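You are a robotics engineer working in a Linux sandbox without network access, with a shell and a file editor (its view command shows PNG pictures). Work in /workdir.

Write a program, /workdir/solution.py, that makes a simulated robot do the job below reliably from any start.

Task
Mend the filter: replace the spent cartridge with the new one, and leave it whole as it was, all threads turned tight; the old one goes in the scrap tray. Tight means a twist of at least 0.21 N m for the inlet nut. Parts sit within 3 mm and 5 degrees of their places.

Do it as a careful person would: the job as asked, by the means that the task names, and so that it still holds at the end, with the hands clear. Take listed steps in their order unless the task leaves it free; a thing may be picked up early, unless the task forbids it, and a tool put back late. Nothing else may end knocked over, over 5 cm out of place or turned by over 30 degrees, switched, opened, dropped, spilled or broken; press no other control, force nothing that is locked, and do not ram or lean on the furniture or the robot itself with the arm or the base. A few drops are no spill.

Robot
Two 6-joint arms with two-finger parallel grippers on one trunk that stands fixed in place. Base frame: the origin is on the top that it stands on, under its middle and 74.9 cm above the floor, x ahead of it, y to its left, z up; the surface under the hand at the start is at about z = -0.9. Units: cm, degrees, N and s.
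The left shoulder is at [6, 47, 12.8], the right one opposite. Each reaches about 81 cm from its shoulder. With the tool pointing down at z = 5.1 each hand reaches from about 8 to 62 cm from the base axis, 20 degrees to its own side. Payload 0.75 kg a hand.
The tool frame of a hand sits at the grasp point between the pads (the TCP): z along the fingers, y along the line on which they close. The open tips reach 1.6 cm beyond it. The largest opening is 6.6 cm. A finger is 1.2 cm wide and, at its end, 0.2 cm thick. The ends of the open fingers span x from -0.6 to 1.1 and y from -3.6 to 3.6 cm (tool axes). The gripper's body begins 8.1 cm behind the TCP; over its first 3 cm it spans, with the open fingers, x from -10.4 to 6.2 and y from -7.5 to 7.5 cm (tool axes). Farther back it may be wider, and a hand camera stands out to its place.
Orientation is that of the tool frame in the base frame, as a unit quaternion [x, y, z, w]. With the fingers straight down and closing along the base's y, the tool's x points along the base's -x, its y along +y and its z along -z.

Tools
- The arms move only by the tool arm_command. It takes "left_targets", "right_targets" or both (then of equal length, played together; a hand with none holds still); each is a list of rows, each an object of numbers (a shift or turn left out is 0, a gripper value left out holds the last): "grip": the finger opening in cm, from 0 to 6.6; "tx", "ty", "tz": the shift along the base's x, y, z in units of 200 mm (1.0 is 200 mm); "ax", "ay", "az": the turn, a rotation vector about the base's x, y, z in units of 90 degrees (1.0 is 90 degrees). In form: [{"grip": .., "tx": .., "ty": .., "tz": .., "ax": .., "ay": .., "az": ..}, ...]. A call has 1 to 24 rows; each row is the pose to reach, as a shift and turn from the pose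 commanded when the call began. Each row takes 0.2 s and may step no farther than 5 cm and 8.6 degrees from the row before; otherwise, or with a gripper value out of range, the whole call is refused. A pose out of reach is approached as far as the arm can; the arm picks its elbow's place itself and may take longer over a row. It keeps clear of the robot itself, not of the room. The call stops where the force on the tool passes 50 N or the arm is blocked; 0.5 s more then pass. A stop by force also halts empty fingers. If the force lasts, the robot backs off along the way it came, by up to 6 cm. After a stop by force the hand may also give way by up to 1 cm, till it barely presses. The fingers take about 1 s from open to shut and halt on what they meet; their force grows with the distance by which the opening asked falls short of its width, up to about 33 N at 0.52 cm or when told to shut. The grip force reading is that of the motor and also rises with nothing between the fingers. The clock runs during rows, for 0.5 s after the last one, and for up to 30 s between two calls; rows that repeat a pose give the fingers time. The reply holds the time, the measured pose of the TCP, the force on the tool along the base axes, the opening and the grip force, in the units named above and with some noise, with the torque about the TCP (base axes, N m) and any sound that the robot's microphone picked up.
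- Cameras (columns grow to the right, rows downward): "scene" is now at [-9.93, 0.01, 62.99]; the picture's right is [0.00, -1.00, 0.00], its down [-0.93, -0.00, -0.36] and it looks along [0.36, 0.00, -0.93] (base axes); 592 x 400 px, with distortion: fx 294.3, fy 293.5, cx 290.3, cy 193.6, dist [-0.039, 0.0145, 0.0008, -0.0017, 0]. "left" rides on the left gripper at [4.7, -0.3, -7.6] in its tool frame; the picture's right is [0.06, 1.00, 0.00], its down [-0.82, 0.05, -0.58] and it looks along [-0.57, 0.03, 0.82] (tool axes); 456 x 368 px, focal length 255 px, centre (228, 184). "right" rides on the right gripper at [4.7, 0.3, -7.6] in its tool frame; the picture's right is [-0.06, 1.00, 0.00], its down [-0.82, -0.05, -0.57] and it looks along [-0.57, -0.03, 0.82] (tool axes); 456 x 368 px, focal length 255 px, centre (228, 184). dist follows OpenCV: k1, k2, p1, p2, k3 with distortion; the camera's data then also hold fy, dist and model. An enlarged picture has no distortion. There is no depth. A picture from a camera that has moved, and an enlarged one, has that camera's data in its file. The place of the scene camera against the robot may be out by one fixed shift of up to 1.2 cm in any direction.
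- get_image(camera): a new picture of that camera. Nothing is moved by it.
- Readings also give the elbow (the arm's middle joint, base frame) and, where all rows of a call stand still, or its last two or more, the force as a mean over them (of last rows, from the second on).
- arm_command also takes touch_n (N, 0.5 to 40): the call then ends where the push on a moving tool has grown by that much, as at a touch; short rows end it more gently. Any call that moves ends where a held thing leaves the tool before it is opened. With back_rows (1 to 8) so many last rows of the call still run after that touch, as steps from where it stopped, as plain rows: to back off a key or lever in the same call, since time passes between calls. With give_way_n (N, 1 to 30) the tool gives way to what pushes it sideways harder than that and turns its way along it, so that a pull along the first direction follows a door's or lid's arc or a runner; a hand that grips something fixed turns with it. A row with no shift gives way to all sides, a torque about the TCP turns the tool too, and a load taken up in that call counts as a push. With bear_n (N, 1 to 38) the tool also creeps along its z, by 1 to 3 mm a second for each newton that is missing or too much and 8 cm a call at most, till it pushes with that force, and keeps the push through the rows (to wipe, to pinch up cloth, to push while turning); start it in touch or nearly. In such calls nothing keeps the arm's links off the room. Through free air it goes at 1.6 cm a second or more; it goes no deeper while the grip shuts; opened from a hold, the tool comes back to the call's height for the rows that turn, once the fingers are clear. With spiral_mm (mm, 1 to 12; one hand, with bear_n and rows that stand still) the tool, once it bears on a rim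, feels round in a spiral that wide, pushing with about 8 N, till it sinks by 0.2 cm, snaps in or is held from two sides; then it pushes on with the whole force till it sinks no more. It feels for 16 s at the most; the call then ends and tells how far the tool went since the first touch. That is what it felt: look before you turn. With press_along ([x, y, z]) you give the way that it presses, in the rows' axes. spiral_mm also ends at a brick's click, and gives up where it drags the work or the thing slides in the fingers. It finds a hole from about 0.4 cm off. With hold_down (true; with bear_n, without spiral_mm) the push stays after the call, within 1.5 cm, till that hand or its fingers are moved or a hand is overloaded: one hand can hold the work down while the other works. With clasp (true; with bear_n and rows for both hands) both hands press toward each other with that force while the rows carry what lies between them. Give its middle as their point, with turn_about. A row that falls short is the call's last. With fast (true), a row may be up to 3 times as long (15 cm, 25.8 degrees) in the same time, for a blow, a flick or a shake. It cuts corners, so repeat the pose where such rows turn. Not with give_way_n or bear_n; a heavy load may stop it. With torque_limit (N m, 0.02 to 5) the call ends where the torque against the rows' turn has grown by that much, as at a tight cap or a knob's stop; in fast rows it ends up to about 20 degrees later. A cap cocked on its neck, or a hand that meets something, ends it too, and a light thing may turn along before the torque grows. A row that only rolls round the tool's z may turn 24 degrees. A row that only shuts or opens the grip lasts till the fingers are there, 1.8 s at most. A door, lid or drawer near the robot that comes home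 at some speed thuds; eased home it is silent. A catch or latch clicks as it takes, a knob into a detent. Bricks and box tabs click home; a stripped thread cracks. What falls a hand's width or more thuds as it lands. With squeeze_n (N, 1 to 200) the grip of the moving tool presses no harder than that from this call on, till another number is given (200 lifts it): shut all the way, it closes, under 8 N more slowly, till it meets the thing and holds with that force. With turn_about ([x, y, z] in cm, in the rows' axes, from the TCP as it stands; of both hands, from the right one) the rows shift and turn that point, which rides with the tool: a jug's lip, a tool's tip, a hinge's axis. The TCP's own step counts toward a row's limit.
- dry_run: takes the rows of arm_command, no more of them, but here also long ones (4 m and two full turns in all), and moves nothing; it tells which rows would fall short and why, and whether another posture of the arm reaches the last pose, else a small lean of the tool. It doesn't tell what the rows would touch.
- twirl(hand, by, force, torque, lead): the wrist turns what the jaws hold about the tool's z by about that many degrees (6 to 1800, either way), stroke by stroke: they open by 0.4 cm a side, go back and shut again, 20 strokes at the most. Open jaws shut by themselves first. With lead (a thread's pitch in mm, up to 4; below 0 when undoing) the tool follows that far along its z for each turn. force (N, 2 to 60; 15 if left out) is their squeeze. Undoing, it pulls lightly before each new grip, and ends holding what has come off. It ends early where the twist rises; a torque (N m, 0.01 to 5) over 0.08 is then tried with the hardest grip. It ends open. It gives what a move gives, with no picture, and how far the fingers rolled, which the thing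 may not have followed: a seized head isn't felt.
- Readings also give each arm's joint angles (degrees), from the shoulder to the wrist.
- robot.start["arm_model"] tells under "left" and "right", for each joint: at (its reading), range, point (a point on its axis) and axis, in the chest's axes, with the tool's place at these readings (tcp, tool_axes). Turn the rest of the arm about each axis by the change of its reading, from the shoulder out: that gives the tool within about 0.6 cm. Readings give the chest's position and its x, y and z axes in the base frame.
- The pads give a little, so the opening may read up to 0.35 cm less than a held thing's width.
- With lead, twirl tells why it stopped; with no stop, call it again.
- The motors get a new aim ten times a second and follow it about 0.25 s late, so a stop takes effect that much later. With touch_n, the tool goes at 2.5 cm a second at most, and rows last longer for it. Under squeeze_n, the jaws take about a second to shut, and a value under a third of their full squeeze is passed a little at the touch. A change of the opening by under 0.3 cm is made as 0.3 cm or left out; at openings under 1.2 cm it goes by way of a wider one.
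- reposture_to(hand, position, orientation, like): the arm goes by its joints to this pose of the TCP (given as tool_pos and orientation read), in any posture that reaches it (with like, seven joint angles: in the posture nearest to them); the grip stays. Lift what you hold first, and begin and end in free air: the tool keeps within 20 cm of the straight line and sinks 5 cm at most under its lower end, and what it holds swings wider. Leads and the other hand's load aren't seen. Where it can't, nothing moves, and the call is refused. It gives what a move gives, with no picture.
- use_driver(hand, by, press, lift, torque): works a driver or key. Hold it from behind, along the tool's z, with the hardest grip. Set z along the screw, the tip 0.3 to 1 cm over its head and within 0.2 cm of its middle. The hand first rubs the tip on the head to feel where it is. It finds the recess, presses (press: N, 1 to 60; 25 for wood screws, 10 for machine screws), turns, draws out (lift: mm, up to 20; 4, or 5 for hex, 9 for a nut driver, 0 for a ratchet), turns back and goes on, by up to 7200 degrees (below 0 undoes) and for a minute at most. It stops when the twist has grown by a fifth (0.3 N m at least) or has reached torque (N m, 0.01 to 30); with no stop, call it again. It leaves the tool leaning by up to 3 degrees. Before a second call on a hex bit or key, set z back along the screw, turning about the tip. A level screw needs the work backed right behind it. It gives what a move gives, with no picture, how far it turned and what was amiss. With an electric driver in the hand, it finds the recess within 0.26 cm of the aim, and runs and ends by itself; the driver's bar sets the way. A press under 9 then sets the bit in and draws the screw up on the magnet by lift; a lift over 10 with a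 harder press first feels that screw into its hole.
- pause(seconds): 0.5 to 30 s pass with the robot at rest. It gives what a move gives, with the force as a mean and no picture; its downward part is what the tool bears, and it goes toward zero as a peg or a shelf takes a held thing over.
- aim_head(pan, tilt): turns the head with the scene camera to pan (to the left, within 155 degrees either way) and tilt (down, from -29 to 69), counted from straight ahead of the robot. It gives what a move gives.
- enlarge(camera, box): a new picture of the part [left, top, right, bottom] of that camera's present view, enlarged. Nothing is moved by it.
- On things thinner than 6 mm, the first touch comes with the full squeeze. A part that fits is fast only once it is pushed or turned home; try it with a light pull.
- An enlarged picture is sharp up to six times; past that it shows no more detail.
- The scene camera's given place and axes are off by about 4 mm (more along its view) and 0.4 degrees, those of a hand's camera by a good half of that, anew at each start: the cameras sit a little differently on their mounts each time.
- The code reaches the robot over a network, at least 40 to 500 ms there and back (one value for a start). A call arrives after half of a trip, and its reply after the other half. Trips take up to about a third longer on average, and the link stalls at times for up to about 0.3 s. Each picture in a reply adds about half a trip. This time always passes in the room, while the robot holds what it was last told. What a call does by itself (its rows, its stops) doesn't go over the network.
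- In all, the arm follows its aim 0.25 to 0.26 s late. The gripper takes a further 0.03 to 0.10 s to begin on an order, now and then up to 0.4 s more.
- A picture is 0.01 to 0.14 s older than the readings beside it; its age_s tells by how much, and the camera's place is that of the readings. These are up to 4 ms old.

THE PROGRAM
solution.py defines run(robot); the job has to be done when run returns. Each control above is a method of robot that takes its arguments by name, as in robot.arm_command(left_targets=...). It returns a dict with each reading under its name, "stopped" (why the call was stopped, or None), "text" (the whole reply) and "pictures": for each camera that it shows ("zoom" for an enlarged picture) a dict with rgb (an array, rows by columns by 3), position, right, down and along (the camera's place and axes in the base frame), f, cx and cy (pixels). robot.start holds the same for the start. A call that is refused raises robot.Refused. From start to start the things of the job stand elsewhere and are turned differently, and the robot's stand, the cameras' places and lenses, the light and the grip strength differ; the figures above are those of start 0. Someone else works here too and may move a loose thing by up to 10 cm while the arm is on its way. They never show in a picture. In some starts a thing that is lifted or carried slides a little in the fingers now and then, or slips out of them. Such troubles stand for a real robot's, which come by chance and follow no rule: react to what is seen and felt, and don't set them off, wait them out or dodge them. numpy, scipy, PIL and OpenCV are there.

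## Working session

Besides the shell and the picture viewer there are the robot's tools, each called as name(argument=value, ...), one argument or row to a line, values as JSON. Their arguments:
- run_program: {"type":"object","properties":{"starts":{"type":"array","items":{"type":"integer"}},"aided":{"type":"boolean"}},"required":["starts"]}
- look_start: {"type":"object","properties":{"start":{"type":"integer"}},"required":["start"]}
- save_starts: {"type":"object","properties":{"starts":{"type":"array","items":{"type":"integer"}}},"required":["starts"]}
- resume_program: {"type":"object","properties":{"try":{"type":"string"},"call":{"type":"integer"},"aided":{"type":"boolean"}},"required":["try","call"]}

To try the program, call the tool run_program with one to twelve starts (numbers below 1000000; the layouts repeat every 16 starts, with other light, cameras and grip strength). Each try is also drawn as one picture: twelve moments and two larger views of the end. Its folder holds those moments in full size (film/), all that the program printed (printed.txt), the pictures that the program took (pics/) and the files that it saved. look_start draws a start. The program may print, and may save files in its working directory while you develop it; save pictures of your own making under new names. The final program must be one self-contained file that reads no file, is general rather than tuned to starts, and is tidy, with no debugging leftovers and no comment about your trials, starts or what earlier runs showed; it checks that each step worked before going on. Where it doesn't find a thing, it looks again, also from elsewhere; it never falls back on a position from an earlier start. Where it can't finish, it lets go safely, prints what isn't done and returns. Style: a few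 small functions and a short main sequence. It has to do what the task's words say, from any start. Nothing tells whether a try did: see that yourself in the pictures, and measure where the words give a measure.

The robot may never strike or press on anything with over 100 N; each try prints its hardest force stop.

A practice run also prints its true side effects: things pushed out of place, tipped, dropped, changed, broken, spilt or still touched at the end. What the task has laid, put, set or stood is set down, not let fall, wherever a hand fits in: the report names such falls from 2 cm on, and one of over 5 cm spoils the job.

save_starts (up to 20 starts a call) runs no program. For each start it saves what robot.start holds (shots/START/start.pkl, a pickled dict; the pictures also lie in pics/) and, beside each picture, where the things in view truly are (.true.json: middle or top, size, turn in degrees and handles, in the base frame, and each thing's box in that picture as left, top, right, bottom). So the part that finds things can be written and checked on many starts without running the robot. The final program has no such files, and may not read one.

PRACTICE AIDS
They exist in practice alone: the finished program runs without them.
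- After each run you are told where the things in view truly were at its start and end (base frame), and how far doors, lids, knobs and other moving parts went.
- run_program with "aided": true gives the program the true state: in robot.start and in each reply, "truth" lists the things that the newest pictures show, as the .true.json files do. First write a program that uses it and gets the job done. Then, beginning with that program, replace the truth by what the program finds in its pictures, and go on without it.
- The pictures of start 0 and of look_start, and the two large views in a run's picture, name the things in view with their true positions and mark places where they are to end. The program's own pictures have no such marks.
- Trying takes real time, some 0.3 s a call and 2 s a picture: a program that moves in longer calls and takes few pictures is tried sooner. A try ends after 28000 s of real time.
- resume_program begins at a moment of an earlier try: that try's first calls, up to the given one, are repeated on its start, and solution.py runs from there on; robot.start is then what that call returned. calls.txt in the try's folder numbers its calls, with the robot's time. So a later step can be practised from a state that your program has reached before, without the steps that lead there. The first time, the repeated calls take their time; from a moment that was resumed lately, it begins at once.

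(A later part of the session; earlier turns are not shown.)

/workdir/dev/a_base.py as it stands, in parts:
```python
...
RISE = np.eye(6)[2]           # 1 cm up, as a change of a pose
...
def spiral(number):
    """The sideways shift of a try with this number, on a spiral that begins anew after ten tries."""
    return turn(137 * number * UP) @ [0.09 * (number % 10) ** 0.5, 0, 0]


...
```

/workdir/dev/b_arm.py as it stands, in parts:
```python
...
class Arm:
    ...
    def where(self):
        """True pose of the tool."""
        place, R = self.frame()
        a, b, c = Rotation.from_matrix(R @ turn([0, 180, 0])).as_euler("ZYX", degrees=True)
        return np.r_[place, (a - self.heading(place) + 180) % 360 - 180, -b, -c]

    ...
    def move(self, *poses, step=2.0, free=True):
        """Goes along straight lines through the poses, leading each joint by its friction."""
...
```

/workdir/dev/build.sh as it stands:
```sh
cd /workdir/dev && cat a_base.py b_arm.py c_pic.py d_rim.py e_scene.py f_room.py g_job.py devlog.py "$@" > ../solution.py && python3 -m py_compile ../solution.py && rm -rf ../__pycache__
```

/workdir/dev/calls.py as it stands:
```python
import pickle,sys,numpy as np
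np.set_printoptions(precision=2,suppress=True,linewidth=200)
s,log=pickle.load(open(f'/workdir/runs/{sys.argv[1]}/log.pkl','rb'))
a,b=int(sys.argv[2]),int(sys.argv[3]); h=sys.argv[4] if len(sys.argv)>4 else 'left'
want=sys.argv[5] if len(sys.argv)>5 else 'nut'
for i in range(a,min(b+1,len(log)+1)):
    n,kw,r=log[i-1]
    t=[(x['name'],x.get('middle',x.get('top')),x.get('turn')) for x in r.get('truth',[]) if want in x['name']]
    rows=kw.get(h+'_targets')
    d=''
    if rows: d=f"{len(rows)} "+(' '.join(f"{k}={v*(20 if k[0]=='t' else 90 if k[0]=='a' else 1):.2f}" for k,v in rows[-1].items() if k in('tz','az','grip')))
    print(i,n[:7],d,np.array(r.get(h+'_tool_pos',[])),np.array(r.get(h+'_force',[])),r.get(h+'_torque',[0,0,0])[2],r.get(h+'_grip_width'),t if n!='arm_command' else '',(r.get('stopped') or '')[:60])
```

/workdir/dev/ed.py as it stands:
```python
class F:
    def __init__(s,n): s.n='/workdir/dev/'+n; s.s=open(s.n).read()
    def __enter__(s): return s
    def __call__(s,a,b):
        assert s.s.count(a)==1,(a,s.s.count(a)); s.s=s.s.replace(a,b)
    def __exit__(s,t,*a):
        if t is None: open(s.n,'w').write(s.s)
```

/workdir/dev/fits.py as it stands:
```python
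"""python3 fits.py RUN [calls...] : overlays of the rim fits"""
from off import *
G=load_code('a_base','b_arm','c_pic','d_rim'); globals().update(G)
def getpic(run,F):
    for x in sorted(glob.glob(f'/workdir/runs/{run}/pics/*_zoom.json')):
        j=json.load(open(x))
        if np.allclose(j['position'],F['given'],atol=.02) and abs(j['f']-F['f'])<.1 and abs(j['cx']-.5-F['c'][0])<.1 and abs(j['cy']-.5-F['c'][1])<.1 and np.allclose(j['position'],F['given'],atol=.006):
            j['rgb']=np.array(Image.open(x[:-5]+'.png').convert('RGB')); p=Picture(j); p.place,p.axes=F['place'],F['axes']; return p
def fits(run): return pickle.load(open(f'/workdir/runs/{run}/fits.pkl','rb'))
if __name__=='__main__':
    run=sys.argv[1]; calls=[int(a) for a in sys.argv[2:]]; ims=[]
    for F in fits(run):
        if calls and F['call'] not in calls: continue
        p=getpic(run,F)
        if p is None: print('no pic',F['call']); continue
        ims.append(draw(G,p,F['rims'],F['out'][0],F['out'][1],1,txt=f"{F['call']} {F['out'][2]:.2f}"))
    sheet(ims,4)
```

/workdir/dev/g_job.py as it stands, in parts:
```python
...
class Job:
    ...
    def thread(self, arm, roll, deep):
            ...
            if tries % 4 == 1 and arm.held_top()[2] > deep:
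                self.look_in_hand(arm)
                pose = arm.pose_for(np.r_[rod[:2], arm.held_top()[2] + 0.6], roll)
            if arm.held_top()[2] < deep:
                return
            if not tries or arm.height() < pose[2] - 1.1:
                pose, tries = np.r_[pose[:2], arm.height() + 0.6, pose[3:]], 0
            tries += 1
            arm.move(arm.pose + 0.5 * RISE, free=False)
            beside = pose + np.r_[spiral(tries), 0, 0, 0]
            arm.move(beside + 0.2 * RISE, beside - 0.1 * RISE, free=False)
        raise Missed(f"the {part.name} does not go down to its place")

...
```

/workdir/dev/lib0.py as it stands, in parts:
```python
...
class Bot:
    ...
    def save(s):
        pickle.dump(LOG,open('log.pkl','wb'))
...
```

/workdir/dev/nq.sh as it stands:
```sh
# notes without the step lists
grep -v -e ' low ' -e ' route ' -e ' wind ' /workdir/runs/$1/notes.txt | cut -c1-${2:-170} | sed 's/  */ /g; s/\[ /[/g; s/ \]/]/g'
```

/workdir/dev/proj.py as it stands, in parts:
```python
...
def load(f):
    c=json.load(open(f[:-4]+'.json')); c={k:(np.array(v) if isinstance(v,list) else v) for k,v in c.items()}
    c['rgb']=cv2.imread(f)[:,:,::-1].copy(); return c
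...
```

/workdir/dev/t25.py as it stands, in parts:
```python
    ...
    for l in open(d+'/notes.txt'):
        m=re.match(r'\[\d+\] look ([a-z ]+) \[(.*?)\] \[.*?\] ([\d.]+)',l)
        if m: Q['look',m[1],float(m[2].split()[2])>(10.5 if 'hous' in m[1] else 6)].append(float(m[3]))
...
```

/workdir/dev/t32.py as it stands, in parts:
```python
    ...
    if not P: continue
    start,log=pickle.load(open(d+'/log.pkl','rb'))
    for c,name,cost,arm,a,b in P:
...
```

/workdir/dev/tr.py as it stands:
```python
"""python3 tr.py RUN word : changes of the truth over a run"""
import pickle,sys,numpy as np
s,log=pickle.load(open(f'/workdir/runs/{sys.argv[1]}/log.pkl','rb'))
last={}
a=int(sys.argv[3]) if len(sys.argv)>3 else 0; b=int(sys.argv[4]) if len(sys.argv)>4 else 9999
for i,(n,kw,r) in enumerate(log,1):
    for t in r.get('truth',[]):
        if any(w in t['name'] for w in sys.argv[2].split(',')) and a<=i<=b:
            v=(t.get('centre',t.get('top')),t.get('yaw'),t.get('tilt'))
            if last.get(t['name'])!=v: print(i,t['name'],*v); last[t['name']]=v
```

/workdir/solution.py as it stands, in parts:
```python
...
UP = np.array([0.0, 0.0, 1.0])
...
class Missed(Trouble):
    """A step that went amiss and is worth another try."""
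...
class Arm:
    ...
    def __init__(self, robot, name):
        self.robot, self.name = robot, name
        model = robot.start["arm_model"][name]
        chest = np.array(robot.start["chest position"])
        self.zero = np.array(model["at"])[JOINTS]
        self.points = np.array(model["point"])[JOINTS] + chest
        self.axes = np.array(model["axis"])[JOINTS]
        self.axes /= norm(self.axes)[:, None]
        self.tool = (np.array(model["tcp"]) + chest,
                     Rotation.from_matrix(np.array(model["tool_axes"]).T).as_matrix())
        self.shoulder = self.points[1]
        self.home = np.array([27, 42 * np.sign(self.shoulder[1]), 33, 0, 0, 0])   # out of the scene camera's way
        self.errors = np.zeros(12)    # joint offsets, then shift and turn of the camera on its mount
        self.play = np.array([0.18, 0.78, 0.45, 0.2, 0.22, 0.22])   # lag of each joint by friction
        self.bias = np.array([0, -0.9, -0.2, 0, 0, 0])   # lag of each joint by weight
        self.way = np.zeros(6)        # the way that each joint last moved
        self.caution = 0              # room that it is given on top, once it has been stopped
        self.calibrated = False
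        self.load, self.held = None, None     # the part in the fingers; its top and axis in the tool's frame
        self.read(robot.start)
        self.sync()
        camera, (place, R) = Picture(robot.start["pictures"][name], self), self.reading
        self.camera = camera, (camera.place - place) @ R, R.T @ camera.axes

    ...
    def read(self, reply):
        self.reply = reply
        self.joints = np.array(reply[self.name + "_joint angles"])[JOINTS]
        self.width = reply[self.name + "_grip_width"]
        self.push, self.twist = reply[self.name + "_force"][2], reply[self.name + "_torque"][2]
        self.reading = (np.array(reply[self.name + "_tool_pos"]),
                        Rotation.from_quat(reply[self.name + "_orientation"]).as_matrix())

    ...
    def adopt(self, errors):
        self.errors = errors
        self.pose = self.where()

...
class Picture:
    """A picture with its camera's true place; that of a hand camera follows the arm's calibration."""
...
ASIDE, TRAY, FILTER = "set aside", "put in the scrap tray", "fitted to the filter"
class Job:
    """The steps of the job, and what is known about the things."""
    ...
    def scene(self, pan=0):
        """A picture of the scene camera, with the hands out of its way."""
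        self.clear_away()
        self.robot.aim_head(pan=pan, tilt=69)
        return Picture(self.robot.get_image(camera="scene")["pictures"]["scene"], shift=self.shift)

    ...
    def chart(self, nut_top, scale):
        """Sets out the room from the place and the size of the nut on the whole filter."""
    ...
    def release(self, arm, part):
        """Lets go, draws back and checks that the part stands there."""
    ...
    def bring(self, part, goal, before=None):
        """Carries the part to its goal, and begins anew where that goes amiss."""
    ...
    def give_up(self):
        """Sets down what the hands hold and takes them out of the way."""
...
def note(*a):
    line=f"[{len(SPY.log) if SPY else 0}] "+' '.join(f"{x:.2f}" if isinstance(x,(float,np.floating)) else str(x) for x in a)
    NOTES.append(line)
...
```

```bash
cd /workdir/dev; python3 calls.py 066_start292 566 577 left | cut -c1-150; sh nq.sh 066_start295 130 | grep -e 'thread housing' | awk '{printf "%s %s %s| ",$4,$5,$NF}'; echo; python3 tr.py 066_start295 housing 470 670 | awk '{printf "%s:%s%s%s/%s ",$1,$4,$5,$6,$NF}' | tr ' ' '\n' | awk -F'[,\\]]' '$3<10.1' | tr '\n' ' ' | cut -c1-1200; python3 fits.py 066_start295 482 557 >/dev/null; python3 -c "
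from PIL import Image
m=Image.open('/workdir/pics/m.png'); W=Image.new('RGB',(912,368)); W.paste(m.crop((0,0,456,368)),(0,0)); W.paste(m.crop((912,0,1368,368)),(456,0)); W.save('/workdir/pics/m.png')"
```

```text
566 arm_com 3 tz=-0.26 az=0.03 [10.71  9.12 15.24] [ 2.8 -5.1 15.3] 0.07 2.92  
567 arm_com 24 tz=-0.00 az=-114.99 [10.67  9.2  15.16] [1.3 4.9 2.4] 0.04 2.92  
568 arm_com 24 tz=-0.00 az=-114.99 [10.68  9.21 15.16] [ 0.2  0.8 -1.4] -0.38 2.92  stopped in row 5 (left hand): the torque grew by the amount 
569 arm_com 1 tz=0.00 az=-0.58 [10.68  9.21 15.16] [-1.2 10.3 -5.3] -0.23 2.92  
570 arm_com 1 grip=4.52 [10.68  9.21 15.16] [-0.7  0.3 -0.3] 0.02 4.52  
571 arm_com 6 tz=-0.00 az=128.23 [10.62  9.11 15.42] [-1.3  8.8 -2.6] -0.03 4.52  
572 enlarge  [] [] 0 None [('inlet nut', None, None)] 
573 arm_com 3 tz=0.81 az=0.18 [10.73  8.54 16.22] [-0.3  8.7 -3.6] -0.01 4.52  
574 arm_com 5 tz=-0.43 az=-0.56 [11.42  8.79 16.42] [ 4.9 -5.6 15.2] -0.05 4.48  
575 arm_com 1 grip=0.00 [10.54  8.85 16.38] [-0.1 -0.6 15.4] 0.01 1.88  
576 arm_com 1 grip=6.60 [10.48  8.91 16.39] [-0.1  3.9 -2.6] -0.01 6.56  
577 arm_com 6 tz=7.07 az=-1.08 [10.33  8.75 21.54] [-0.6 -0.1 -5.8] 0.02 6.56  
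[-0.04 -0.01 1.05| [-0.15 -0.05 0.98| [-0.06 -0.21 1.12| [0.01 -0.12 1.05| [-0.14 -0.16 1.01| [-0.06 -0.22 1.02| [-0.11 -0.03 0.85| [-0.11 -0.23 0.98| [0. -0.21 0.98| [-0.25 -0.1 1.14| [-0.15 -0.21 0.97| [-0.08 -0.19 1.03| [-0.15 -0.21 1.11| [-0.1 -0.22 0.95| [-0.14 -0.1 1.01| [-0.11 -0.23 1.04| [-0.1 -0.19 1.04| [-0.2 -0.17 1.25| [-0.09 -0.24 1.26| [-0.15 -0.06 0.89| [-0.07 0.04 -0.28| 
473:[13.4,8.1,10.0]/0 475:[13.4,8.3,10.0]/1 480:[13.3,8.3,9.9]/1 491:[13.4,8.2,10.0]/0 496:[13.3,8.1,10.0]/0 503:[13.4,8.1,10.0]/0 509:[13.2,8.2,10.0]/0 510:[13.3,8.3,9.8]/0 516:[13.3,8.1,10.0]/0 517:[13.3,8.1,10.0]/0 522:[13.4,8.1,10.0]/1 536:[13.3,8.1,10.0]/0 555:[13.3,8.1,10.0]/0 560:[13.2,8.2,10.0]/1 561:[13.2,8.2,9.9]/1 567:[13.3,8.1,10.0]/0 573:[13.3,8.1,10.0]/1 590:[13.3,8.3,9.9]/1 591:[13.3,8.3,9.9]/0 601:[1.9,19.7,9.6]/0 603:[1.9,19.5,5.8]/0 604:[2.0,19.9,5.2]/0 605:[2.0,19.9,4.9]/1 606:[2.0,19.8,4.6]/0 607:[2.0,19.8,4.6]/0 621:[2.1,19.7,4.6]/0 622:[2.1,19.8,7.6]/1 624:[2.0,19.7,9.5]/1 659:[13.4,8.4,10.0]/1 660:[13.4,8.4,9.7]/1 661:[13.4,8.4,9.5]/1 662:[13.4,8.5,9.1]/1 663:[13.4,8.5,8.8]/1 664:[13.4,8.4,8.7]/1 666:[13.4,8.4,8.6]/0 
```

View /workdir/pics/m.png

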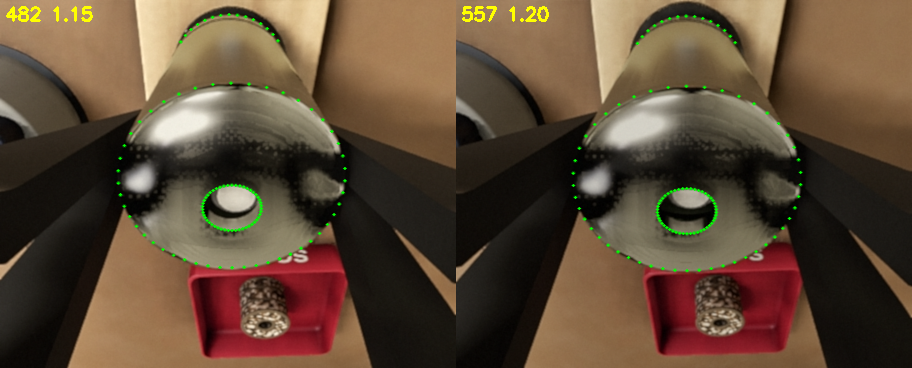

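```bash
cd /workdir/dev; python3 calls.py 066_start295 470 522 left | grep arm_com | awk '{printf "%s ", $0; print ""}' | sed 's/arm_com//; s/az=[-0-9.]*//; s/  */ /g; s/ [-0-9.]* 5\.[0-9]* *$//' | cut -c1-62 | paste - - | head -24; grep ' low ' ../runs/066_start295/notes.txt | awk '{c=substr($1,2)+0; if(c>436&&c<560) printf "%s ",$5}'
```

```text
470 3 tz=-0.30 [13.2 8.1 13.99] [ 0.7 -0.6 4.1]	471 3 tz=-0.30 [13.2 8.06 13.72] [ 1.1 -0.5 4.3]
472 3 tz=-0.30 [13.2 8.14 13.35] [ 1. -1.3 4.2]	473 3 tz=-0.30 [13.19 8.12 13.1 ] [ 1. -0.8 4. ]
474 3 tz=-0.30 [13.19 8.1 13.08] [ 1.1 -3.1 15. ]	475 1 tz=0.62 [13.16 8.25 13.08] [-0.7 4.5 0. ]
476 3 tz=1.76 [13.17 8.07 13.73] [-0.3 4. -5.1]	477 4 tz=-0.91 [13.06 8.11 13.68] [-0.2 -0.3 -0.5]
478 3 tz=-0.65 [13.07 8.12 13.58] [ 1.3 -0.5 4.1]	479 3 tz=-0.30 [13.07 8.11 13.31] [ 0.4 -1.3 3.4]
480 3 tz=-0.30 [13.05 8.21 13.01] [ 1.7 -1.2 9.2]	481 1 tz=0.33 [13.05 8.21 13.01] [-0.3 5.1 1.4]
483 3 tz=1.76 [13.06 8.1 13.55] [ 0.4 -2.3 -2. ]	484 4 tz=-0.91 [13.11 8.09 13.36] [ 0.7 -2.6 -0.1]
485 3 tz=-0.64 [13.13 8.08 13.34] [ 1. -0.8 3.4]	486 3 tz=-0.30 [13.14 8.06 13.21] [ 0.2 -0.3 4.7]
487 1 tz=0.30 [13.14 8.06 13.21] [0.4 4.2 1. ]	488 3 tz=1.76 [13.17 8.06 13.61] [-1.1 5.3 -5.4]
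489 4 tz=-1.13 [13.17 8.18 13.31] [ 0.9 -2.7 -0.4]	490 3 tz=-0.63 [13.19 8.14 13.29] [ 0.6 -3.6 2.4]
491 3 tz=-0.30 [13.2 8.15 13.13] [-0.1 -2.6 2.8]	492 1 tz=0.22 [13.21 8.15 13.13] [-0.4 0.3 0. ]
493 3 tz=1.76 [13.22 8.19 13.3 ] [ 0.4 0.1 -4.2]	494 4 tz=-1.31 [13.02 8.13 13.45] [0.1 1.3 0.5]
495 3 tz=-0.36 [13.04 8.09 13.35] [2.1 0.9 4.5]	496 3 tz=-0.30 [13.07 8.08 13.12] [1.6 0.4 4.2]
497 3 tz=-0.30 [13.06 8.11 13.09] [ 2.4 -2.8 14.9]	498 1 tz=0.48 [13.06 8.11 13.09] [1.3 0.8 4.7]
499 3 tz=1.76 [13.03 8.11 13.62] [ 1.2 5.2 -5.5]	500 4 tz=-1.34 [13.14 8.05 13.74] [-1. 4.3 1.8]
501 3 tz=-0.30 [13.13 8.06 13.49] [-1. 1.2 3.6]	502 3 tz=-0.30 [13.14 8.06 13.29] [-1.3 4. 5.1]
503 3 tz=-0.30 [13.14 8.05 13.1 ] [ 0.9 -0.8 14.1]	504 1 tz=0.49 [13.14 8.05 13.1 ] [-1.1 4.5 4.8]
506 3 tz=1.76 [13.15 8.06 13.49] [ 0.2 2.9 -5.8]	507 4 tz=-0.92 [13.03 8.21 13.58] [ 0.3 -4.2 1.2]
508 3 tz=-0.64 [13. 8.24 13.3 ] [ 0.9 -2.4 3. ]	509 3 tz=-0.30 [13.02 8.2 13.13] [ 1.5 -1.8 3.8]
510 3 tz=-0.30 [13.09 8.25 12.95] [ 1.3 -2.6 7.7]	511 1 tz=0.25 [13.1 8.25 12.95] [2.2 1.8 2.7]
512 3 tz=1.75 [13.04 8.25 13.34] [-0.7 0.1 -5.8]	513 4 tz=-1.10 [13.08 8.06 13.84] [1.7 4.8 2.9]
514 3 tz=-0.30 [13.08 8.06 13.61] [2.1 4.1 5.1]	515 3 tz=-0.30 [13.11 8.06 13.33] [1.9 1.7 5.4]
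516 3 tz=-0.30 [13.09 8.05 13.11] [1.9 2.5 4.8]	517 3 tz=-0.30 [13.1 8.04 13.07] [ 1.4 2.9 18. ]
518 1 tz=0.67 [13.1 8.05 13.08] [1.5 7.3 0.2]	519 3 tz=1.76 [13.06 8.05 13.61] [ 1.1 7.1 -6.3]
0.10 0.14 0.12 0.04 0.06 0.02 0.04 0.06 0.07 0.03 0.13 0.01 0.01 0.09 0.15 0.11 0.12 0.11 0.07 0.07 0.04 0.08 0.06 0.13 0.09 0.12 0.17 0.21 0.13 0.14 0.16 0.22 0.23 0.14 0.10 0.10 0.27 0.26 0.16 0.18 0.14 0.25 0.24 0.25 0.30 0.32 0.25 0.01 0.03 0.02 0.04 0.36 0.35 0.37 0.21 0.23 0.25 0.26 0.24 0.26 0.30 0.31 0.30 0.16 0.16 0.16 0.28 0.30 0.30 0.30 
```

```bash
cd /workdir/dev; cat > /tmp/e.py <<'E'
from ed import F
with F('g_job.py') as rep:
    rep('''            arm.move(arm.pose + 0.5 * RISE, free=False)
            beside = pose + np.r_[spiral(tries), 0, 0, 0]
''','''            lag = np.clip((arm.pose - arm.where())[:3], -0.3, 0.3) * [0.8, 0.8, 0]
            beside = pose + np.r_[spiral(tries) + lag, 0, 0, 0]
            arm.move(arm.pose + 0.5 * RISE, free=False)
''')
E
PYTHONPATH=. python3 /tmp/e.py; sh build.sh; awk 'length>120' a_base.py b_arm.py f_room.py g_job.py | grep -v note
```

```text
(no output)
```

run_program(
  starts=[303,313,295,269,209,260],
  aided=true,
)

```text
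start 303: the program ran to its end; ended at 950 s after 582 calls; force stops 0; side effects: none; picture: runs/068_start303/film.png
truly, at the start (base frame, cm): new cartridge middle [24.9, 11.4, 1.3], turned 72.0 degrees; filter housing middle [14.9, 10.0, 8.0], turned -101.0 degrees; inlet nut middle [14.9, 10.0, 13.7], turned -101.0 degrees; scrap top [5.3, -23.8, -0.1], turned -101.0 degrees; leaflet middle [42.1, -2.1, 12.4], turned -114.0 degrees; scrap tray middle [5.3, -23.8, 1.2], turned -101.0 degrees
truly, at the end (base frame, cm): new cartridge middle [15.0, 10.0, 6.2], turned -2.0 degrees; filter housing middle [14.9, 10.0, 8.0], turned -117.0 degrees; inlet nut middle [14.9, 10.0, 13.7], turned -70.0 degrees; spent cartridge middle [4.7, -24.3, 1.7], turned -119.0 degrees; scrap top [5.3, -23.8, -0.1], turned -101.0 degrees; scrap tray middle [5.3, -23.8, 1.2], turned -101.0 degrees
The filter is mended.

start 313: the program ran to its end; ended at 991 s after 623 calls; force stops 0; side effects: none; picture: runs/068_start313/film.png
truly, at the start (base frame, cm): new cartridge middle [5.6, -9.0, 0.9], turned -131.0 degrees; filter housing middle [8.6, 4.4, 7.5], turned -93.0 degrees; inlet nut middle [8.6, 4.4, 13.3], turned 14.0 degrees; scrap top [1.7, -23.3, -0.5], turned -102.0 degrees; leaflet middle [24.5, -1.5, 11.6], turned -100.0 degrees; scrap tray middle [1.7, -23.3, 0.7], turned -102.0 degrees
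truly, at the end (base frame, cm): filter housing middle [8.6, 4.4, 7.5], turned -92.0 degrees; inlet nut middle [8.6, 4.4, 13.2], turned -57.0 degrees; spent cartridge middle [1.4, -22.8, 1.3], turned -35.0 degrees; scrap top [1.7, -23.1, -0.5], turned -102.0 degrees
The filter is mended.

start 295: the program ran to its end; ended at 1168 s after 693 calls; force stops 0; side effects: none; picture: runs/068_start295/film.png
truly, at the start (base frame, cm): new cartridge middle [23.7, 7.1, 1.7], turned -136.0 degrees; filter housing middle [13.4, 8.3, 8.6], turned -78.0 degrees; inlet nut middle [13.4, 8.3, 14.6], turned 46.0 degrees; scrap top [22.2, -12.8, 0.3], turned -163.0 degrees; leaflet middle [45.1, 18.4, 13.7], turned -73.0 degrees; scrap tray middle [22.2, -12.8, 1.5], turned -163.0 degrees
truly, at the end (base frame, cm): new cartridge middle [13.4, 8.3, 6.8], turned -127.0 degrees; filter housing middle [13.4, 8.4, 8.6], turned 36.0 degrees; inlet nut middle [13.4, 8.3, 14.5], turned -3.0 degrees; spent cartridge middle [21.9, -12.3, 2.1], turned -96.0 degrees; scrap top [22.3, -12.6, 0.3], turned -163.0 degrees; leaflet middle [45.1, 18.4, 13.7], turned -73.0 degrees; scrap tray middle [22.3, -12.6, 1.5], turned -163.0 degrees
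The filter is mended.

start 269: the program ran to its end; ended at 1021 s after 617 calls; force stops 0; side effects: none; picture: runs/068_start269/film.png
truly, at the start (base frame, cm): new cartridge middle [21.3, -5.0, 1.2], turned -69.0 degrees; filter housing middle [13.2, 5.4, 7.8], turned -102.0 degrees; inlet nut middle [13.2, 5.4, 13.5], turned -5.0 degrees; scrap top [2.9, -28.1, -0.1], turned -102.0 degrees; leaflet middle [45.1, -2.5, 12.3], turned -102.0 degrees; scrap tray middle [2.9, -28.1, 1.2], turned -102.0 degrees
truly, at the end (base frame, cm): filter housing middle [13.2, 5.5, 7.8], turned -104.0 degrees; inlet nut middle [13.2, 5.4, 13.5], turned -15.0 degrees; spent cartridge middle [2.7, -28.0, 1.6], turned -85.0 degrees; scrap top [2.9, -28.1, -0.1], turned -102.0 degrees; scrap tray middle [2.9, -28.1, 1.2], turned -102.0 degrees
The filter is mended.

start 209: the program ran to its end; ended at 1014 s after 564 calls; force stops 0; side effects: none; picture: runs/068_start209/film.png
truly, at the start (base frame, cm): new cartridge middle [8.6, -9.6, 1.2], turned -152.0 degrees; filter housing middle [17.4, 9.0, 7.8], turned -94.0 degrees; inlet nut middle [17.4, 9.0, 13.7], turned 126.0 degrees; scrap top [12.0, -25.8, -0.2], turned -94.0 degrees; leaflet middle [44.8, 6.5, 13.4], turned -114.0 degrees; scrap tray middle [12.0, -25.8, 1.1], turned -94.0 degrees
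truly, at the end (base frame, cm): filter housing middle [17.4, 9.0, 7.8], turned 0.0 degrees; inlet nut middle [17.4, 9.0, 13.4], turned -168.0 degrees; spent cartridge middle [11.9, -25.6, 1.6], turned -142.0 degrees; scrap top [12.0, -25.8, -0.2], turned -94.0 degrees; scrap tray middle [12.0, -25.8, 1.1], turned -94.0 degrees
The filter is mended.

start 260: the program ran to its end; ended at 1095 s after 636 calls; force stops 0; side effects: none; picture: runs/068_start260/film.png
truly, at the start (base frame, cm): new cartridge middle [8.3, -9.4, 1.8], turned 59.0 degrees; filter housing middle [10.7, 9.0, 8.7], turned -96.0 degrees; inlet nut middle [10.7, 9.0, 14.9], turned -139.0 degrees; scrap top [4.3, -25.5, 0.4], turned -96.0 degrees; leaflet middle [35.3, -0.8, 13.3], turned -84.0 degrees; scrap tray middle [4.3, -25.5, 1.8], turned -96.0 degrees
truly, at the end (base frame, cm): filter housing middle [10.7, 9.0, 8.7], turned -27.0 degrees; inlet nut middle [10.7, 9.0, 14.6], turned 105.0 degrees; spent cartridge middle [4.2, -24.4, 2.2], turned -131.0 degrees; scrap top [4.3, -25.5, 0.4], turned -96.0 degrees; scrap tray middle [4.3, -25.5, 1.8], turned -96.0 degrees
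The filter is mended.
```

```bash
cd /workdir/dev; cat > sum.sh <<'E'
for d in /workdir/runs/$1_start*; do r=$(basename $d); echo "$r: $(sh /workdir/dev/nq.sh $r | grep -e MISSED -e STOPPED -e SOUND -e Traceback -e 'plan turn' -e ENGAGED | grep -v -e 'torque grew' -e 'MISSED.*held thing' | sed 's/; the commanded.*//; s/stopped in row//; s/MISSED the//' | cut -c1-100 | head -${2:-6} | tr '\n' ' ') | catches $(grep -c 'thread housing' $d/notes.txt) tight $(grep tight $d/notes.txt | tr -d '[]' | awk '{print $NF}' | tr '\n' ' ')"; done
E
sh sum.sh 068 8
```

```text
068_start209:  | catches 5 tight 0.54 
068_start260:  | catches 1 tight 0.53 
068_start269:  | catches 7 tight 0.52 
068_start295: [301]  new cartridge is not where it was  | catches 2 tight 0.48 
068_start303: [374]  housing is not where it was  | catches 1 tight 0.56 
068_start313:  | catches 1 tight 0.5 
```

```bash
cd /workdir/dev; cat > mkres.py <<'E'
"""python3 mkres.py RUN CALL STEP : writes x_resume.py, which takes the job up at that call with the part of STEP in the worker's hand"""
import sys,re,pickle,glob,json,base64,io,zlib,numpy as np
from PIL import Image
run,call,step=sys.argv[1],int(sys.argv[2]),int(sys.argv[3]); d='/workdir/runs/'+run
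start,log=pickle.load(open(d+'/log.pkl','rb'))
notes='\n'.join(l for l in open(d+'/notes.txt').read().split('\n') if l[:1]=='[' and int(l[1:l.index(']')])<=call)
V=lambda s:[float(x) for x in s.split()]
cal={a:V(b) for a,b in re.findall(r'calibrate (\w+) \[(.*?)\]',notes)}
worker=re.findall(r'calibrate (\w+) ',notes)[0]
shift,table=re.findall(r'chart [\d.]+ \[(.*?)\] (-?[\d.]+)',notes)[-1]
tops={a:V(b) for a,b,q in re.findall(r'look ([a-z ]+) \[(.*?)\] \[.*?\] ([\d.]+)',notes) if float(q)>.7}
n=sum(1 for a,k,r in log[:call] if a=='get_image' and k['camera']=='scene')
S=[f for f in sorted(glob.glob(d+'/pics/*_scene.png')) if '/000_' not in f]
def P(f):
    j=json.load(open(f[:-4]+'.json')); b=io.BytesIO(); Image.open(f).convert('RGB').save(b,'JPEG',quality=93); j['jpg']=base64.b64encode(b.getvalue()).decode(); return j
D=dict(model=start['arm_model'],cal=cal,worker=worker,shift=V(shift),table=float(table),tops=tops,first=P(S[1]),before=P(S[n-1]),step=step)
open('x_resume.py','w').write('''
import base64, json
D=json.loads(%r)
def _run(robot):
    def P(j): return dict(j,rgb=cv2.imdecode(np.frombuffer(base64.b64decode(j['jpg']),np.uint8),1)[...,::-1])
    pics={c:robot.get_image(camera=c)['pictures'][c] for c in ('left','right')}
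    robot.start=dict(robot.pause(seconds=0.5),arm_model=D['model'],pictures=pics)
    job=Job(robot); job.shift=np.array(D['shift'])
    for arm in job.arms:
        if arm.name in D['cal']: arm.adopt(np.array(D['cal'][arm.name][:12])); arm.calibrated=True
        if arm.name==D['worker']: job.worker=arm
    arm=job.worker; top=np.array(D['cal'][arm.name][12:15])
    job.scene=lambda: Picture(P(D['first']),shift=job.shift)
    job.chart(top,(top[2]-D['table'])/15.35); del job.scene
    for part in job.room.parts:
        if part.name in D['tops']: part.top=np.array(D['tops'][part.name])
    steps=[(job.nut, ASIDE), (job.housing, ASIDE), (job.pile, ASIDE), (job.spent, TRAY), (job.new, FILTER),
             (job.pile, FILTER), (job.housing, FILTER), (job.nut, FILTER), (job.spent, TRAY)][D['step']:]
    part=arm.load=steps[0][0]; part.origin,part.top=part.top,None; arm.held=np.array([0,0,-part.depth]),-UP
    try:
        if arm.width>2*part.radius-1: job.release(arm,part)
    except Missed as e: note('MISSED',e)
    survey=job.survey
    def once():
        del job.survey; raise Missed('resumed')
    job.survey=once
    try:
        job.bring(*steps[0],Picture(P(D['before']),shift=job.shift))
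        for s in steps[1:]: job.bring(*s)
        print('done')
    except Trouble as t: print('Stopped',t); job.give_up()
'''%json.dumps(D))
E
python3 mkres.py 067_start303 357 5; sh build.sh x_resume.py; sed -n 355,358p ../runs/067_start303/calls.txt; wc -c ../solution.py
```

```text
355 581.8 s arm_command
356 583.0 s arm_command
357 583.7 s arm_command
358 584.7 s arm_command
225246 ../solution.py
```

resume_program(
  try="067_start303",
  call=357,
  aided=true,
)

```text
start 303: the program ran to its end; ended at 1020 s after 285 calls; force stops 0; side effects: none; picture: runs/069_start303/film.png
truly, at the start (base frame, cm): new cartridge middle [24.9, 11.4, 1.3], turned 72.0 degrees; filter housing middle [14.9, 10.0, 8.0], turned -101.0 degrees; inlet nut middle [14.9, 10.0, 13.7], turned -101.0 degrees; scrap top [5.3, -23.8, -0.1], turned -101.0 degrees; leaflet middle [42.1, -2.1, 12.4], turned -114.0 degrees; scrap tray middle [5.3, -23.8, 1.2], turned -101.0 degrees
truly, at the end (base frame, cm): outlet screen middle [14.9, 10.0, 3.9], turned -101.0 degrees; new cartridge middle [15.0, 10.0, 6.2], turned -2.0 degrees; mineral bead cup middle [14.9, 10.0, 8.9], turned -100.0 degrees; sediment pad middle [14.9, 10.1, 10.4], turned -101.0 degrees; inlet screen middle [14.9, 10.0, 11.4], turned -100.0 degrees; filter housing middle [14.9, 10.0, 8.0], turned -113.0 degrees; inlet nut middle [14.9, 10.0, 13.7], turned -68.0 degrees; spent cartridge middle [4.7, -24.2, 1.7], turned -119.0 degrees; scrap top [5.3, -23.8, -0.1], turned -101.0 degrees; scrap tray middle [5.3, -23.8, 1.2], turned -101.0 degrees
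done
```

```bash
cd /workdir/dev; r=$(ls -t ../runs | head -1); echo $r; sh nq.sh $r 130 | grep -v 'spot.*1.20 .* 1\.[0-9]*$' | head -22; python3 mkres.py 067_start313 420 6; sh build.sh x_resume.py
```

```text
069_start303
[3] chart 1.01 [0.12 -0.41 -0.43] -0.77 [4.31 -24.23 -0.37]
[7] look pile of rings [13.77 9.56 14.93] [-0.04 0.02 3.41] 1.27
[8] MISSED resumed
[19] plan pile of rings [6.78 0.] left [13.8 9.57 12.78 0. 0. 0.] [13.8 9.57 9.73 0. 0. 0.] True
[21] look pile of rings [13.81 9.5 14.9] [0.01 -0.07 0.32] 1.46
[23] grasp pile of rings [-0.05 -0.03 -0.17 -0.08 0.33 0.1] 4.09 4.23
[25] in hand pile of rings [0.03 -0.03 -0.09] [-0.27 0.3 0.] 1.26 [0.1] 4.09
[28] in hand pile of rings [0.02 0.01 0.02] [0.77 -0.44 -0.] 1.32 [0.39] 4.09
[50] thread pile of rings [0.06 -0. -4.87 -0.14 -0.07 0.01] 0.97
[63] thread pile of rings [-0.02 0.02 -2.64 -0.21 0.1 -0.2] -1.07
[67] look pile of rings [13.79 9.54 11.61] [0.01 -0.05 -0.05] 1.27
[68] seated pile of rings [-0.01 -0.03 0.09]
[74] plan housing [6.64 0.] left [13.97 25.78 6.62 0. 0. 0.] [13.8 9.57 10.48 0. 0. 0.] True
[76] look housing [14.79 25.45 8.62] [0.82 -0.33 0.3] 0.10
[76] MISSED the housing is not where it was
[83] spot housing 1.20 [13.76 25.34 7.34] [-0.21 -0.44 -0.98] 0.05
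[84] spot housing 11 [22.83 23.07 8.19] [8.86 -2.71 -0.01] 1.54
[84] LOCATED housing [22.83 23.07 8.2]
[88] plan housing [6.64 0.] left [22.83 23.07 6.5 0. 0. 0.] [13.8 9.57 10.48 0. 0. 0.] True
[90] look housing [23.07 22.88 8.31] [0.24 -0.19 0.11] 1.57
[92] grasp housing [0.09 0.02 -0.04 -0.12 -0.01 -0.21] 5.02 5.10
[94] in hand housing [0.17 0.07 -0.27] [0.32 -0.55 0.] 1.35 [1.43] 5.02
```

resume_program(
  try="067_start313",
  call=420,
  aided=true,
)

```text
start 313: the program ran to its end; ended at 2190 s after 957 calls; force stops 0; side effects: none; picture: runs/070_start313/film.png
truly, at the start (base frame, cm): new cartridge middle [5.6, -9.0, 0.9], turned -131.0 degrees; filter housing middle [8.6, 4.4, 7.5], turned -93.0 degrees; inlet nut middle [8.6, 4.4, 13.3], turned 14.0 degrees; scrap top [1.7, -23.3, -0.5], turned -102.0 degrees; leaflet middle [24.5, -1.5, 11.6], turned -100.0 degrees; scrap tray middle [1.7, -23.3, 0.7], turned -102.0 degrees
truly, at the end (base frame, cm): filter housing middle [8.6, 4.4, 7.5], turned 89.0 degrees; inlet nut middle [8.6, 4.4, 13.2], turned -124.0 degrees; spent cartridge middle [1.4, -22.7, 1.3], turned -34.0 degrees; scrap top [1.7, -23.1, -0.5], turned -102.0 degrees
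done
```

```bash
cd /workdir/dev; r=$(ls -t ../runs | head -1); echo $r; sh nq.sh $r 130 | grep -v -e spot -e views -e fallen | head -22
```

```text
070_start313
[3] chart 1.00 [0.46 0.21 0.13] -0.83 [1.55 -22.95 -0.43]
[3] MISSED resumed
[35] plan turn housing 54.26 2 left [2.56 11.6 2.27 -61.49 50. 0.] [-8. 14. 6.42 -30. -40. 0.] 5.08
[41] grasp housing [-0.32 -0.03 0.16 -0. 0.06 -0.15] 5.06 5.08
[53] stood [-0.1 0.03 -0.32 0.13 0.53 -0.25]
[57] look housing [-7.42 14.56 7.89] [-0.12 0.08 -0.26] 1.26
[57] plan housing [7.11 0.2] left [-7.42 14.56 6.19 0. 0. 0.] [8.13 4.62 10.36 -30. 0. 0.] True
[59] look housing [-7.48 14.45 7.97] [-0.06 -0.11 0.08] 1.35
[61] grasp housing [0.08 0.01 -0.03 0.28 -0.08 0.01] 4.93 5.08
[63] in hand housing [0.1 0.14 -0.31] [0.55 0.21 0.] 1.30 [1.53] 4.93
[66] in hand housing [0.04 -0.01 -0.09] [0.12 -0.5 0.] 1.30 [1.41] 4.93
[79] thread housing [0.08 -0.01 -2.19 0.03 -0.04 0.1] 7.08
[84] thread housing [-0.13 -0.1 -0.58 0.3 0.09 -0.1] 7.10
[85] in hand housing [0.02 -0.03 0.] [-0.37 0.08 -0.] 1.10 [1.13] 4.93
[90] thread housing [-0.07 -0.1 -0.67 0.04 0.09 -0.19] 7.03
[96] thread housing [0.05 0.08 -0.63 0.02 0.25 -0.23] 7.07
[102] thread housing [-0.19 0.01 -0.64 0. 0.37 -0.44] 7.05
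[108] thread housing [0.12 -0.13 -0.63 0.1 0.39 -0.01] 7.07
[109] in hand housing [-0.08 0.01 0.01] [-1.1 -0.12 0.01] 1.17 [1.26] 4.93
[114] thread housing [-0.09 0.15 -0.56 0.31 0.34 0.12] 7.10
[120] thread housing [-0.09 -0.21 -0.61 0.08 0.62 -0.12] 7.05
[125] thread housing [0.1 0.12 -0.54 0.06 0.59 0.15] 7.12
```

```bash
cd /workdir/dev; sh nq.sh 070_start313 130 | grep -e 'thread ' -e MISSED -e 'seated' -e tight -e 'grasp hous' | awk '/thread/{printf "%s ",$NF; next}{print}' | cut -c1-260; python3 tr.py 070_start313 housing 66 190 | awk '{printf "%s:%s%s%s/%s ",$1,$4,$5,$6,$NF}' | tr ' ' '\n' | awk -F'[,\\]]' '$3<15.2' | tr '\n' ' ' | cut -c1-700; echo; for w in "inlet screen" pad cup "new cart"; do python3 tr.py 070_start313 "$w" 1 700 | tail -4 | tr '\n' ';'; echo; done; python3 fits.py 070_start313 66 109 >/dev/null; python3 -c "
from PIL import Image
m=Image.open('/workdir/pics/m.png'); W=Image.new('RGB',(912,368)); W.paste(m.crop((0,0,456,368)),(0,0)); W.paste(m.crop((912,0,1368,368)),(456,0)); W.save('/workdir/pics/m.png')"
```

```text
[3] MISSED resumed
[41] grasp housing [-0.32 -0.03 0.16 -0. 0.06 -0.15] 5.06 5.08
[61] grasp housing [0.08 0.01 -0.03 0.28 -0.08 0.01] 4.93 5.08
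7.08 7.10 7.03 7.07 7.05 7.07 7.10 7.05 7.12 7.06 -0.37 [167] seated housing [0.06 0.13 0.19]
-1.01 [342] MISSED the fingers did not close on the inlet nut
-1.09 [632] MISSED the fingers did not close on the inlet nut
-0.99 [948] tight [0.47]
[952] seated inlet nut [-0.01 0.01 -0.03]
77:[8.7,4.4,15.1]/1 78:[8.7,4.4,14.9]/1 82:[8.4,4.4,15.1]/1 83:[8.4,4.4,14.9]/0 88:[8.5,4.3,15.0]/0 89:[8.5,4.3,14.9]/1 91:[8.5,4.5,15.1]/1 93:[8.6,4.4,15.1]/1 94:[8.6,4.5,15.0]/1 95:[8.6,4.5,14.9]/1 99:[8.4,4.5,15.1]/1 100:[8.4,4.4,15.0]/1 101:[8.4,4.4,14.9]/1 106:[8.7,4.3,14.9]/1 112:[8.4,4.5,15.1]/0 113:[8.5,4.5,15.0]/1 118:[8.5,4.3,15.0]/0 119:[8.5,4.2,14.9]/1 123:[8.7,4.5,15.0]/1 129:[8.4,4.5,15.0]/1 130:[8.4,4.5,14.9]/1 136:[8.5,4.5,14.9]/1 137:[8.5,4.5,14.7]/1 138:[8.5,4.5,14.4]/1 139:[8.5,4.5,14.0]/1 140:[8.5,4.5,13.8]/1 141:[8.5,4.6,13.4]/1 142:[8.5,4.6,13.2]/1 143:[8.5,4.6,12.9]/1 144:[8.5,4.6,12.5]/1 145:[8.5,4.6,12.3]/1 146:[8.5,4.6,12.0]/1 147:[8.5,4.6,11.7]/1 148:[8.5,4.6,11.4]

130 inlet screen [8.6, 4.4, 11.0] -92.0 2;132 inlet screen [8.5, 4.4, 11.0] -92.0 2;133 inlet screen [8.6, 4.5, 11.6] -95.0 0;134 inlet screen [8.6, 4.5, 11.0] -94.0 0;
125 sediment pad [8.6, 4.4, 9.9] -93.0 1;126 sediment pad [8.6, 4.5, 9.9] -93.0 0;130 sediment pad [8.6, 4.4, 10.0] -93.0 2;133 sediment pad [8.6, 4.5, 9.9] -93.0 0;
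125 mineral bead cup [8.6, 4.4, 8.4] -93.0 0;126 mineral bead cup [8.6, 4.5, 8.4] -93.0 0;130 mineral bead cup [8.6, 4.4, 8.4] -93.0 1;132 mineral bead cup [8.6, 4.5, 8.4] -93.0 0;
80 new cartridge [8.6, 4.5, 5.7] -158.0 0;83 new cartridge [8.6, 4.4, 5.7] -158.0 0;86 new cartridge [8.6, 4.5, 5.7] -158.0 0;121 new cartridge [8.6, 4.5, 5.7] -157.0 0;
```

```bash
cd /workdir/dev; for a in "331 343" "621 633"; do python3 calls.py 070_start313 $a left | sed 's/arm_com//; s/  */ /g' | cut -c1-90; done; sh nq.sh 070_start313 130 | grep -e 'inlet nut' -e sweep | grep -v spot | grep -B4 MISSED; sh nq.sh 070_start313 | grep sweep | head -1
```

```text
331 5 tz=-0.00 az=-0.10 [ 8.01 4.19 14.16] [ 0.3 -2.7 2.2] -0.02 4.45 
332 1 grip=0.00 [ 7.97 4.17 14.15] [ 0.9 -4.7 4.9] -0.05 2.88 
333 3 tz=-0.28 az=0.09 [ 7.97 4.18 14.15] [ 1.3 -6.7 13.2] -0.02 2.88 
334 24 tz=0.00 az=-114.68 [ 7.97 4.32 14.05] [ 1.9 2.4 10.3] 0.03 2.88 
335 16 tz=0.00 az=-74.79 [ 8.1 4.31 14.04] [ 1.2 -0.3 -0.2] 0.02 2.88 
336 1 tz=0.14 az=-0.02 [ 8.1 4.31 14.04] [1.3 2.1 0.3] -0.01 2.88 
337 1 grip=4.41 [ 8.03 4.33 14.05] [ 0.7 3.7 -0.9] 0.02 4.38 
338 9 tz=-0.00 az=-169.55 [ 7.9 4.46 14.06] [-0.1 4.8 -0.3] -0.01 4.38 
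339 enlarge [] [] 0 None [('inlet nut', None, None)] 
340 3 tz=0.22 az=0.02 [ 7.89 4.43 14.14] [-0.9 9.1 -2.7] -0.04 4.38 
341 5 tz=-0.23 az=0.31 [ 8.85 4.11 15.17] [ 5. -6.2 19.3] -0.03 4.32 
342 1 grip=0.00 [ 7.9 4.06 15.15] [-0.3 -2.3 17.8] 0.02 1.82 
343 1 grip=6.60 [ 8.21 4.06 14.41] [0.4 1.2 1.7] -0.02 6.59 
621 3 tz=-0.00 az=61.12 [ 7.92 4.7 13.69] [ 0.3 2.4 -0.8] 0.0 4.38 
622 enlarge [] [] 0 None [('inlet nut', None, None)] 
623 3 tz=0.42 az=0.37 [ 7.99 4.7 14.17] [-0.5 9.5 -2.7] 0.02 4.38 
624 5 tz=-0.73 az=-1.06 [ 7.98 4.52 13.93] [-0.1 -0.8 2.9] -0.02 4.38 
625 5 tz=0.12 az=-0.38 [ 7.96 4.36 13.94] [ 1. -0.2 4.1] 0.0 4.38 
626 5 tz=0.08 az=-0.21 [ 8.07 4.17 13.98] [0.5 0.8 2. ] 0.0 4.38 
627 5 tz=0.01 az=-0.09 [ 8.16 4.42 14.13] [ 0.3 -0.7 3.2] -0.03 4.38 
628 5 tz=-0.05 az=-0.04 [ 7.95 4.3 13.85] [0.9 0.8 3.2] -0.04 4.38 
629 5 tz=0.10 az=0.01 [ 8.09 4.13 14.07] [ 1. -0.5 3. ] -0.01 4.38 
630 5 tz=-0.05 az=0.18 [ 8.04 4.34 13.99] [ 0.2 -1.9 3.7] -0.04 4.38 
631 5 tz=0.01 az=0.06 [ 8.8 4.2 15.09] [ 6.2 -0.4 23.1] -0.17 4.38 
632 1 grip=0.00 [ 7.96 4.16 15.13] [ 0.6 1.2 22.3] 0.02 1.82 
633 1 grip=6.60 [ 8.1 3.97 14.09] [0.8 0.3 2.4] -0.02 6.56 
[323] look inlet nut [8.1 4.64 14.63] [-0.02 0.01 0.16] 1.16
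[332] grasp inlet nut [-0.07 -0.07 0.04 -0.16 -0.04 0.] 2.88 3.01
[339] look inlet nut [8.09 4.62 14.56] [-0.08 -0.03 0.08] 1.13
[342] grasp inlet nut [-0.14 -0.17 1.1 0.12 -1.45 0.36] 1.82 3.01
[342] MISSED the fingers did not close on the inlet nut
--
[609] look inlet nut [8.1 4.62 14.56] [-0.06 -0.01 0.12] 1.19
[616] grasp inlet nut [-0.03 -0.01 -0.08 -0.07 0.05 0.06] 2.85 3.01
[622] look inlet nut [8.11 4.62 14.52] [0.06 -0.06 0.26] 1.09
[632] grasp inlet nut [-0.08 -0.07 1.12 -0.22 -1.19 0.38] 1.82 3.01
[632] MISSED the fingers did not close on the inlet nut
[180] sweep -40.00 150.00 4.33 3.59
```

```bash
cd /workdir/dev; cat > t33.py <<'E'
import pickle,numpy as np,glob,re,os
np.set_printoptions(precision=1,suppress=True,linewidth=200)
R=[]
for d in sorted(glob.glob('/workdir/runs/0[56]*_start*')):
    if not os.path.exists(d+'/log.pkl') or os.path.basename(d)<'053': continue
    start,log=pickle.load(open(d+'/log.pkl','rb')); P=[];N=0
    for n,k,r in log:
        for a in ('left','right'):
            rows=k.get(a+'_targets',[])
            if len(rows)==5 and rows[0]==rows[1]:
                P.append(r[a+'_force'][2]); N+= P[-1]>13 and 4.2<r[a+'_grip_width']<4.7
    if len(P)>3: R.append((np.median(P),np.percentile(P,85),np.sum(np.array(P)>13),N,len(P),os.path.basename(d)))
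print(len(R),np.sort([r[0] for r in R])[[0,len(R)//2,-3,-2,-1]],np.sort([r[1] for r in R])[-6:],np.sort([r[4] for r in R])[[0,len(R)//2,-3,-2,-1]])
print([(r[5],int(r[2]),int(r[3])) for r in R if r[2]])
E
python3 - <<'E'
s=open('/workdir/dev/t33.py').read().replace("rows[0]==rows[1]","all(abs(rows[0].get(x,0)-rows[1].get(x,0))<1e-9 for x in rows[0])")
exec(s)
E
```

```text
148 [3.1 3.7 4.3 4.4 4.4] [ 4.9  4.9  4.9  5.   5.1 35.3] [  8  59 154 180 198]
[('054_start194', 9, 0), ('061_start266', 6, 0), ('066_start292', 1, 1)]
```

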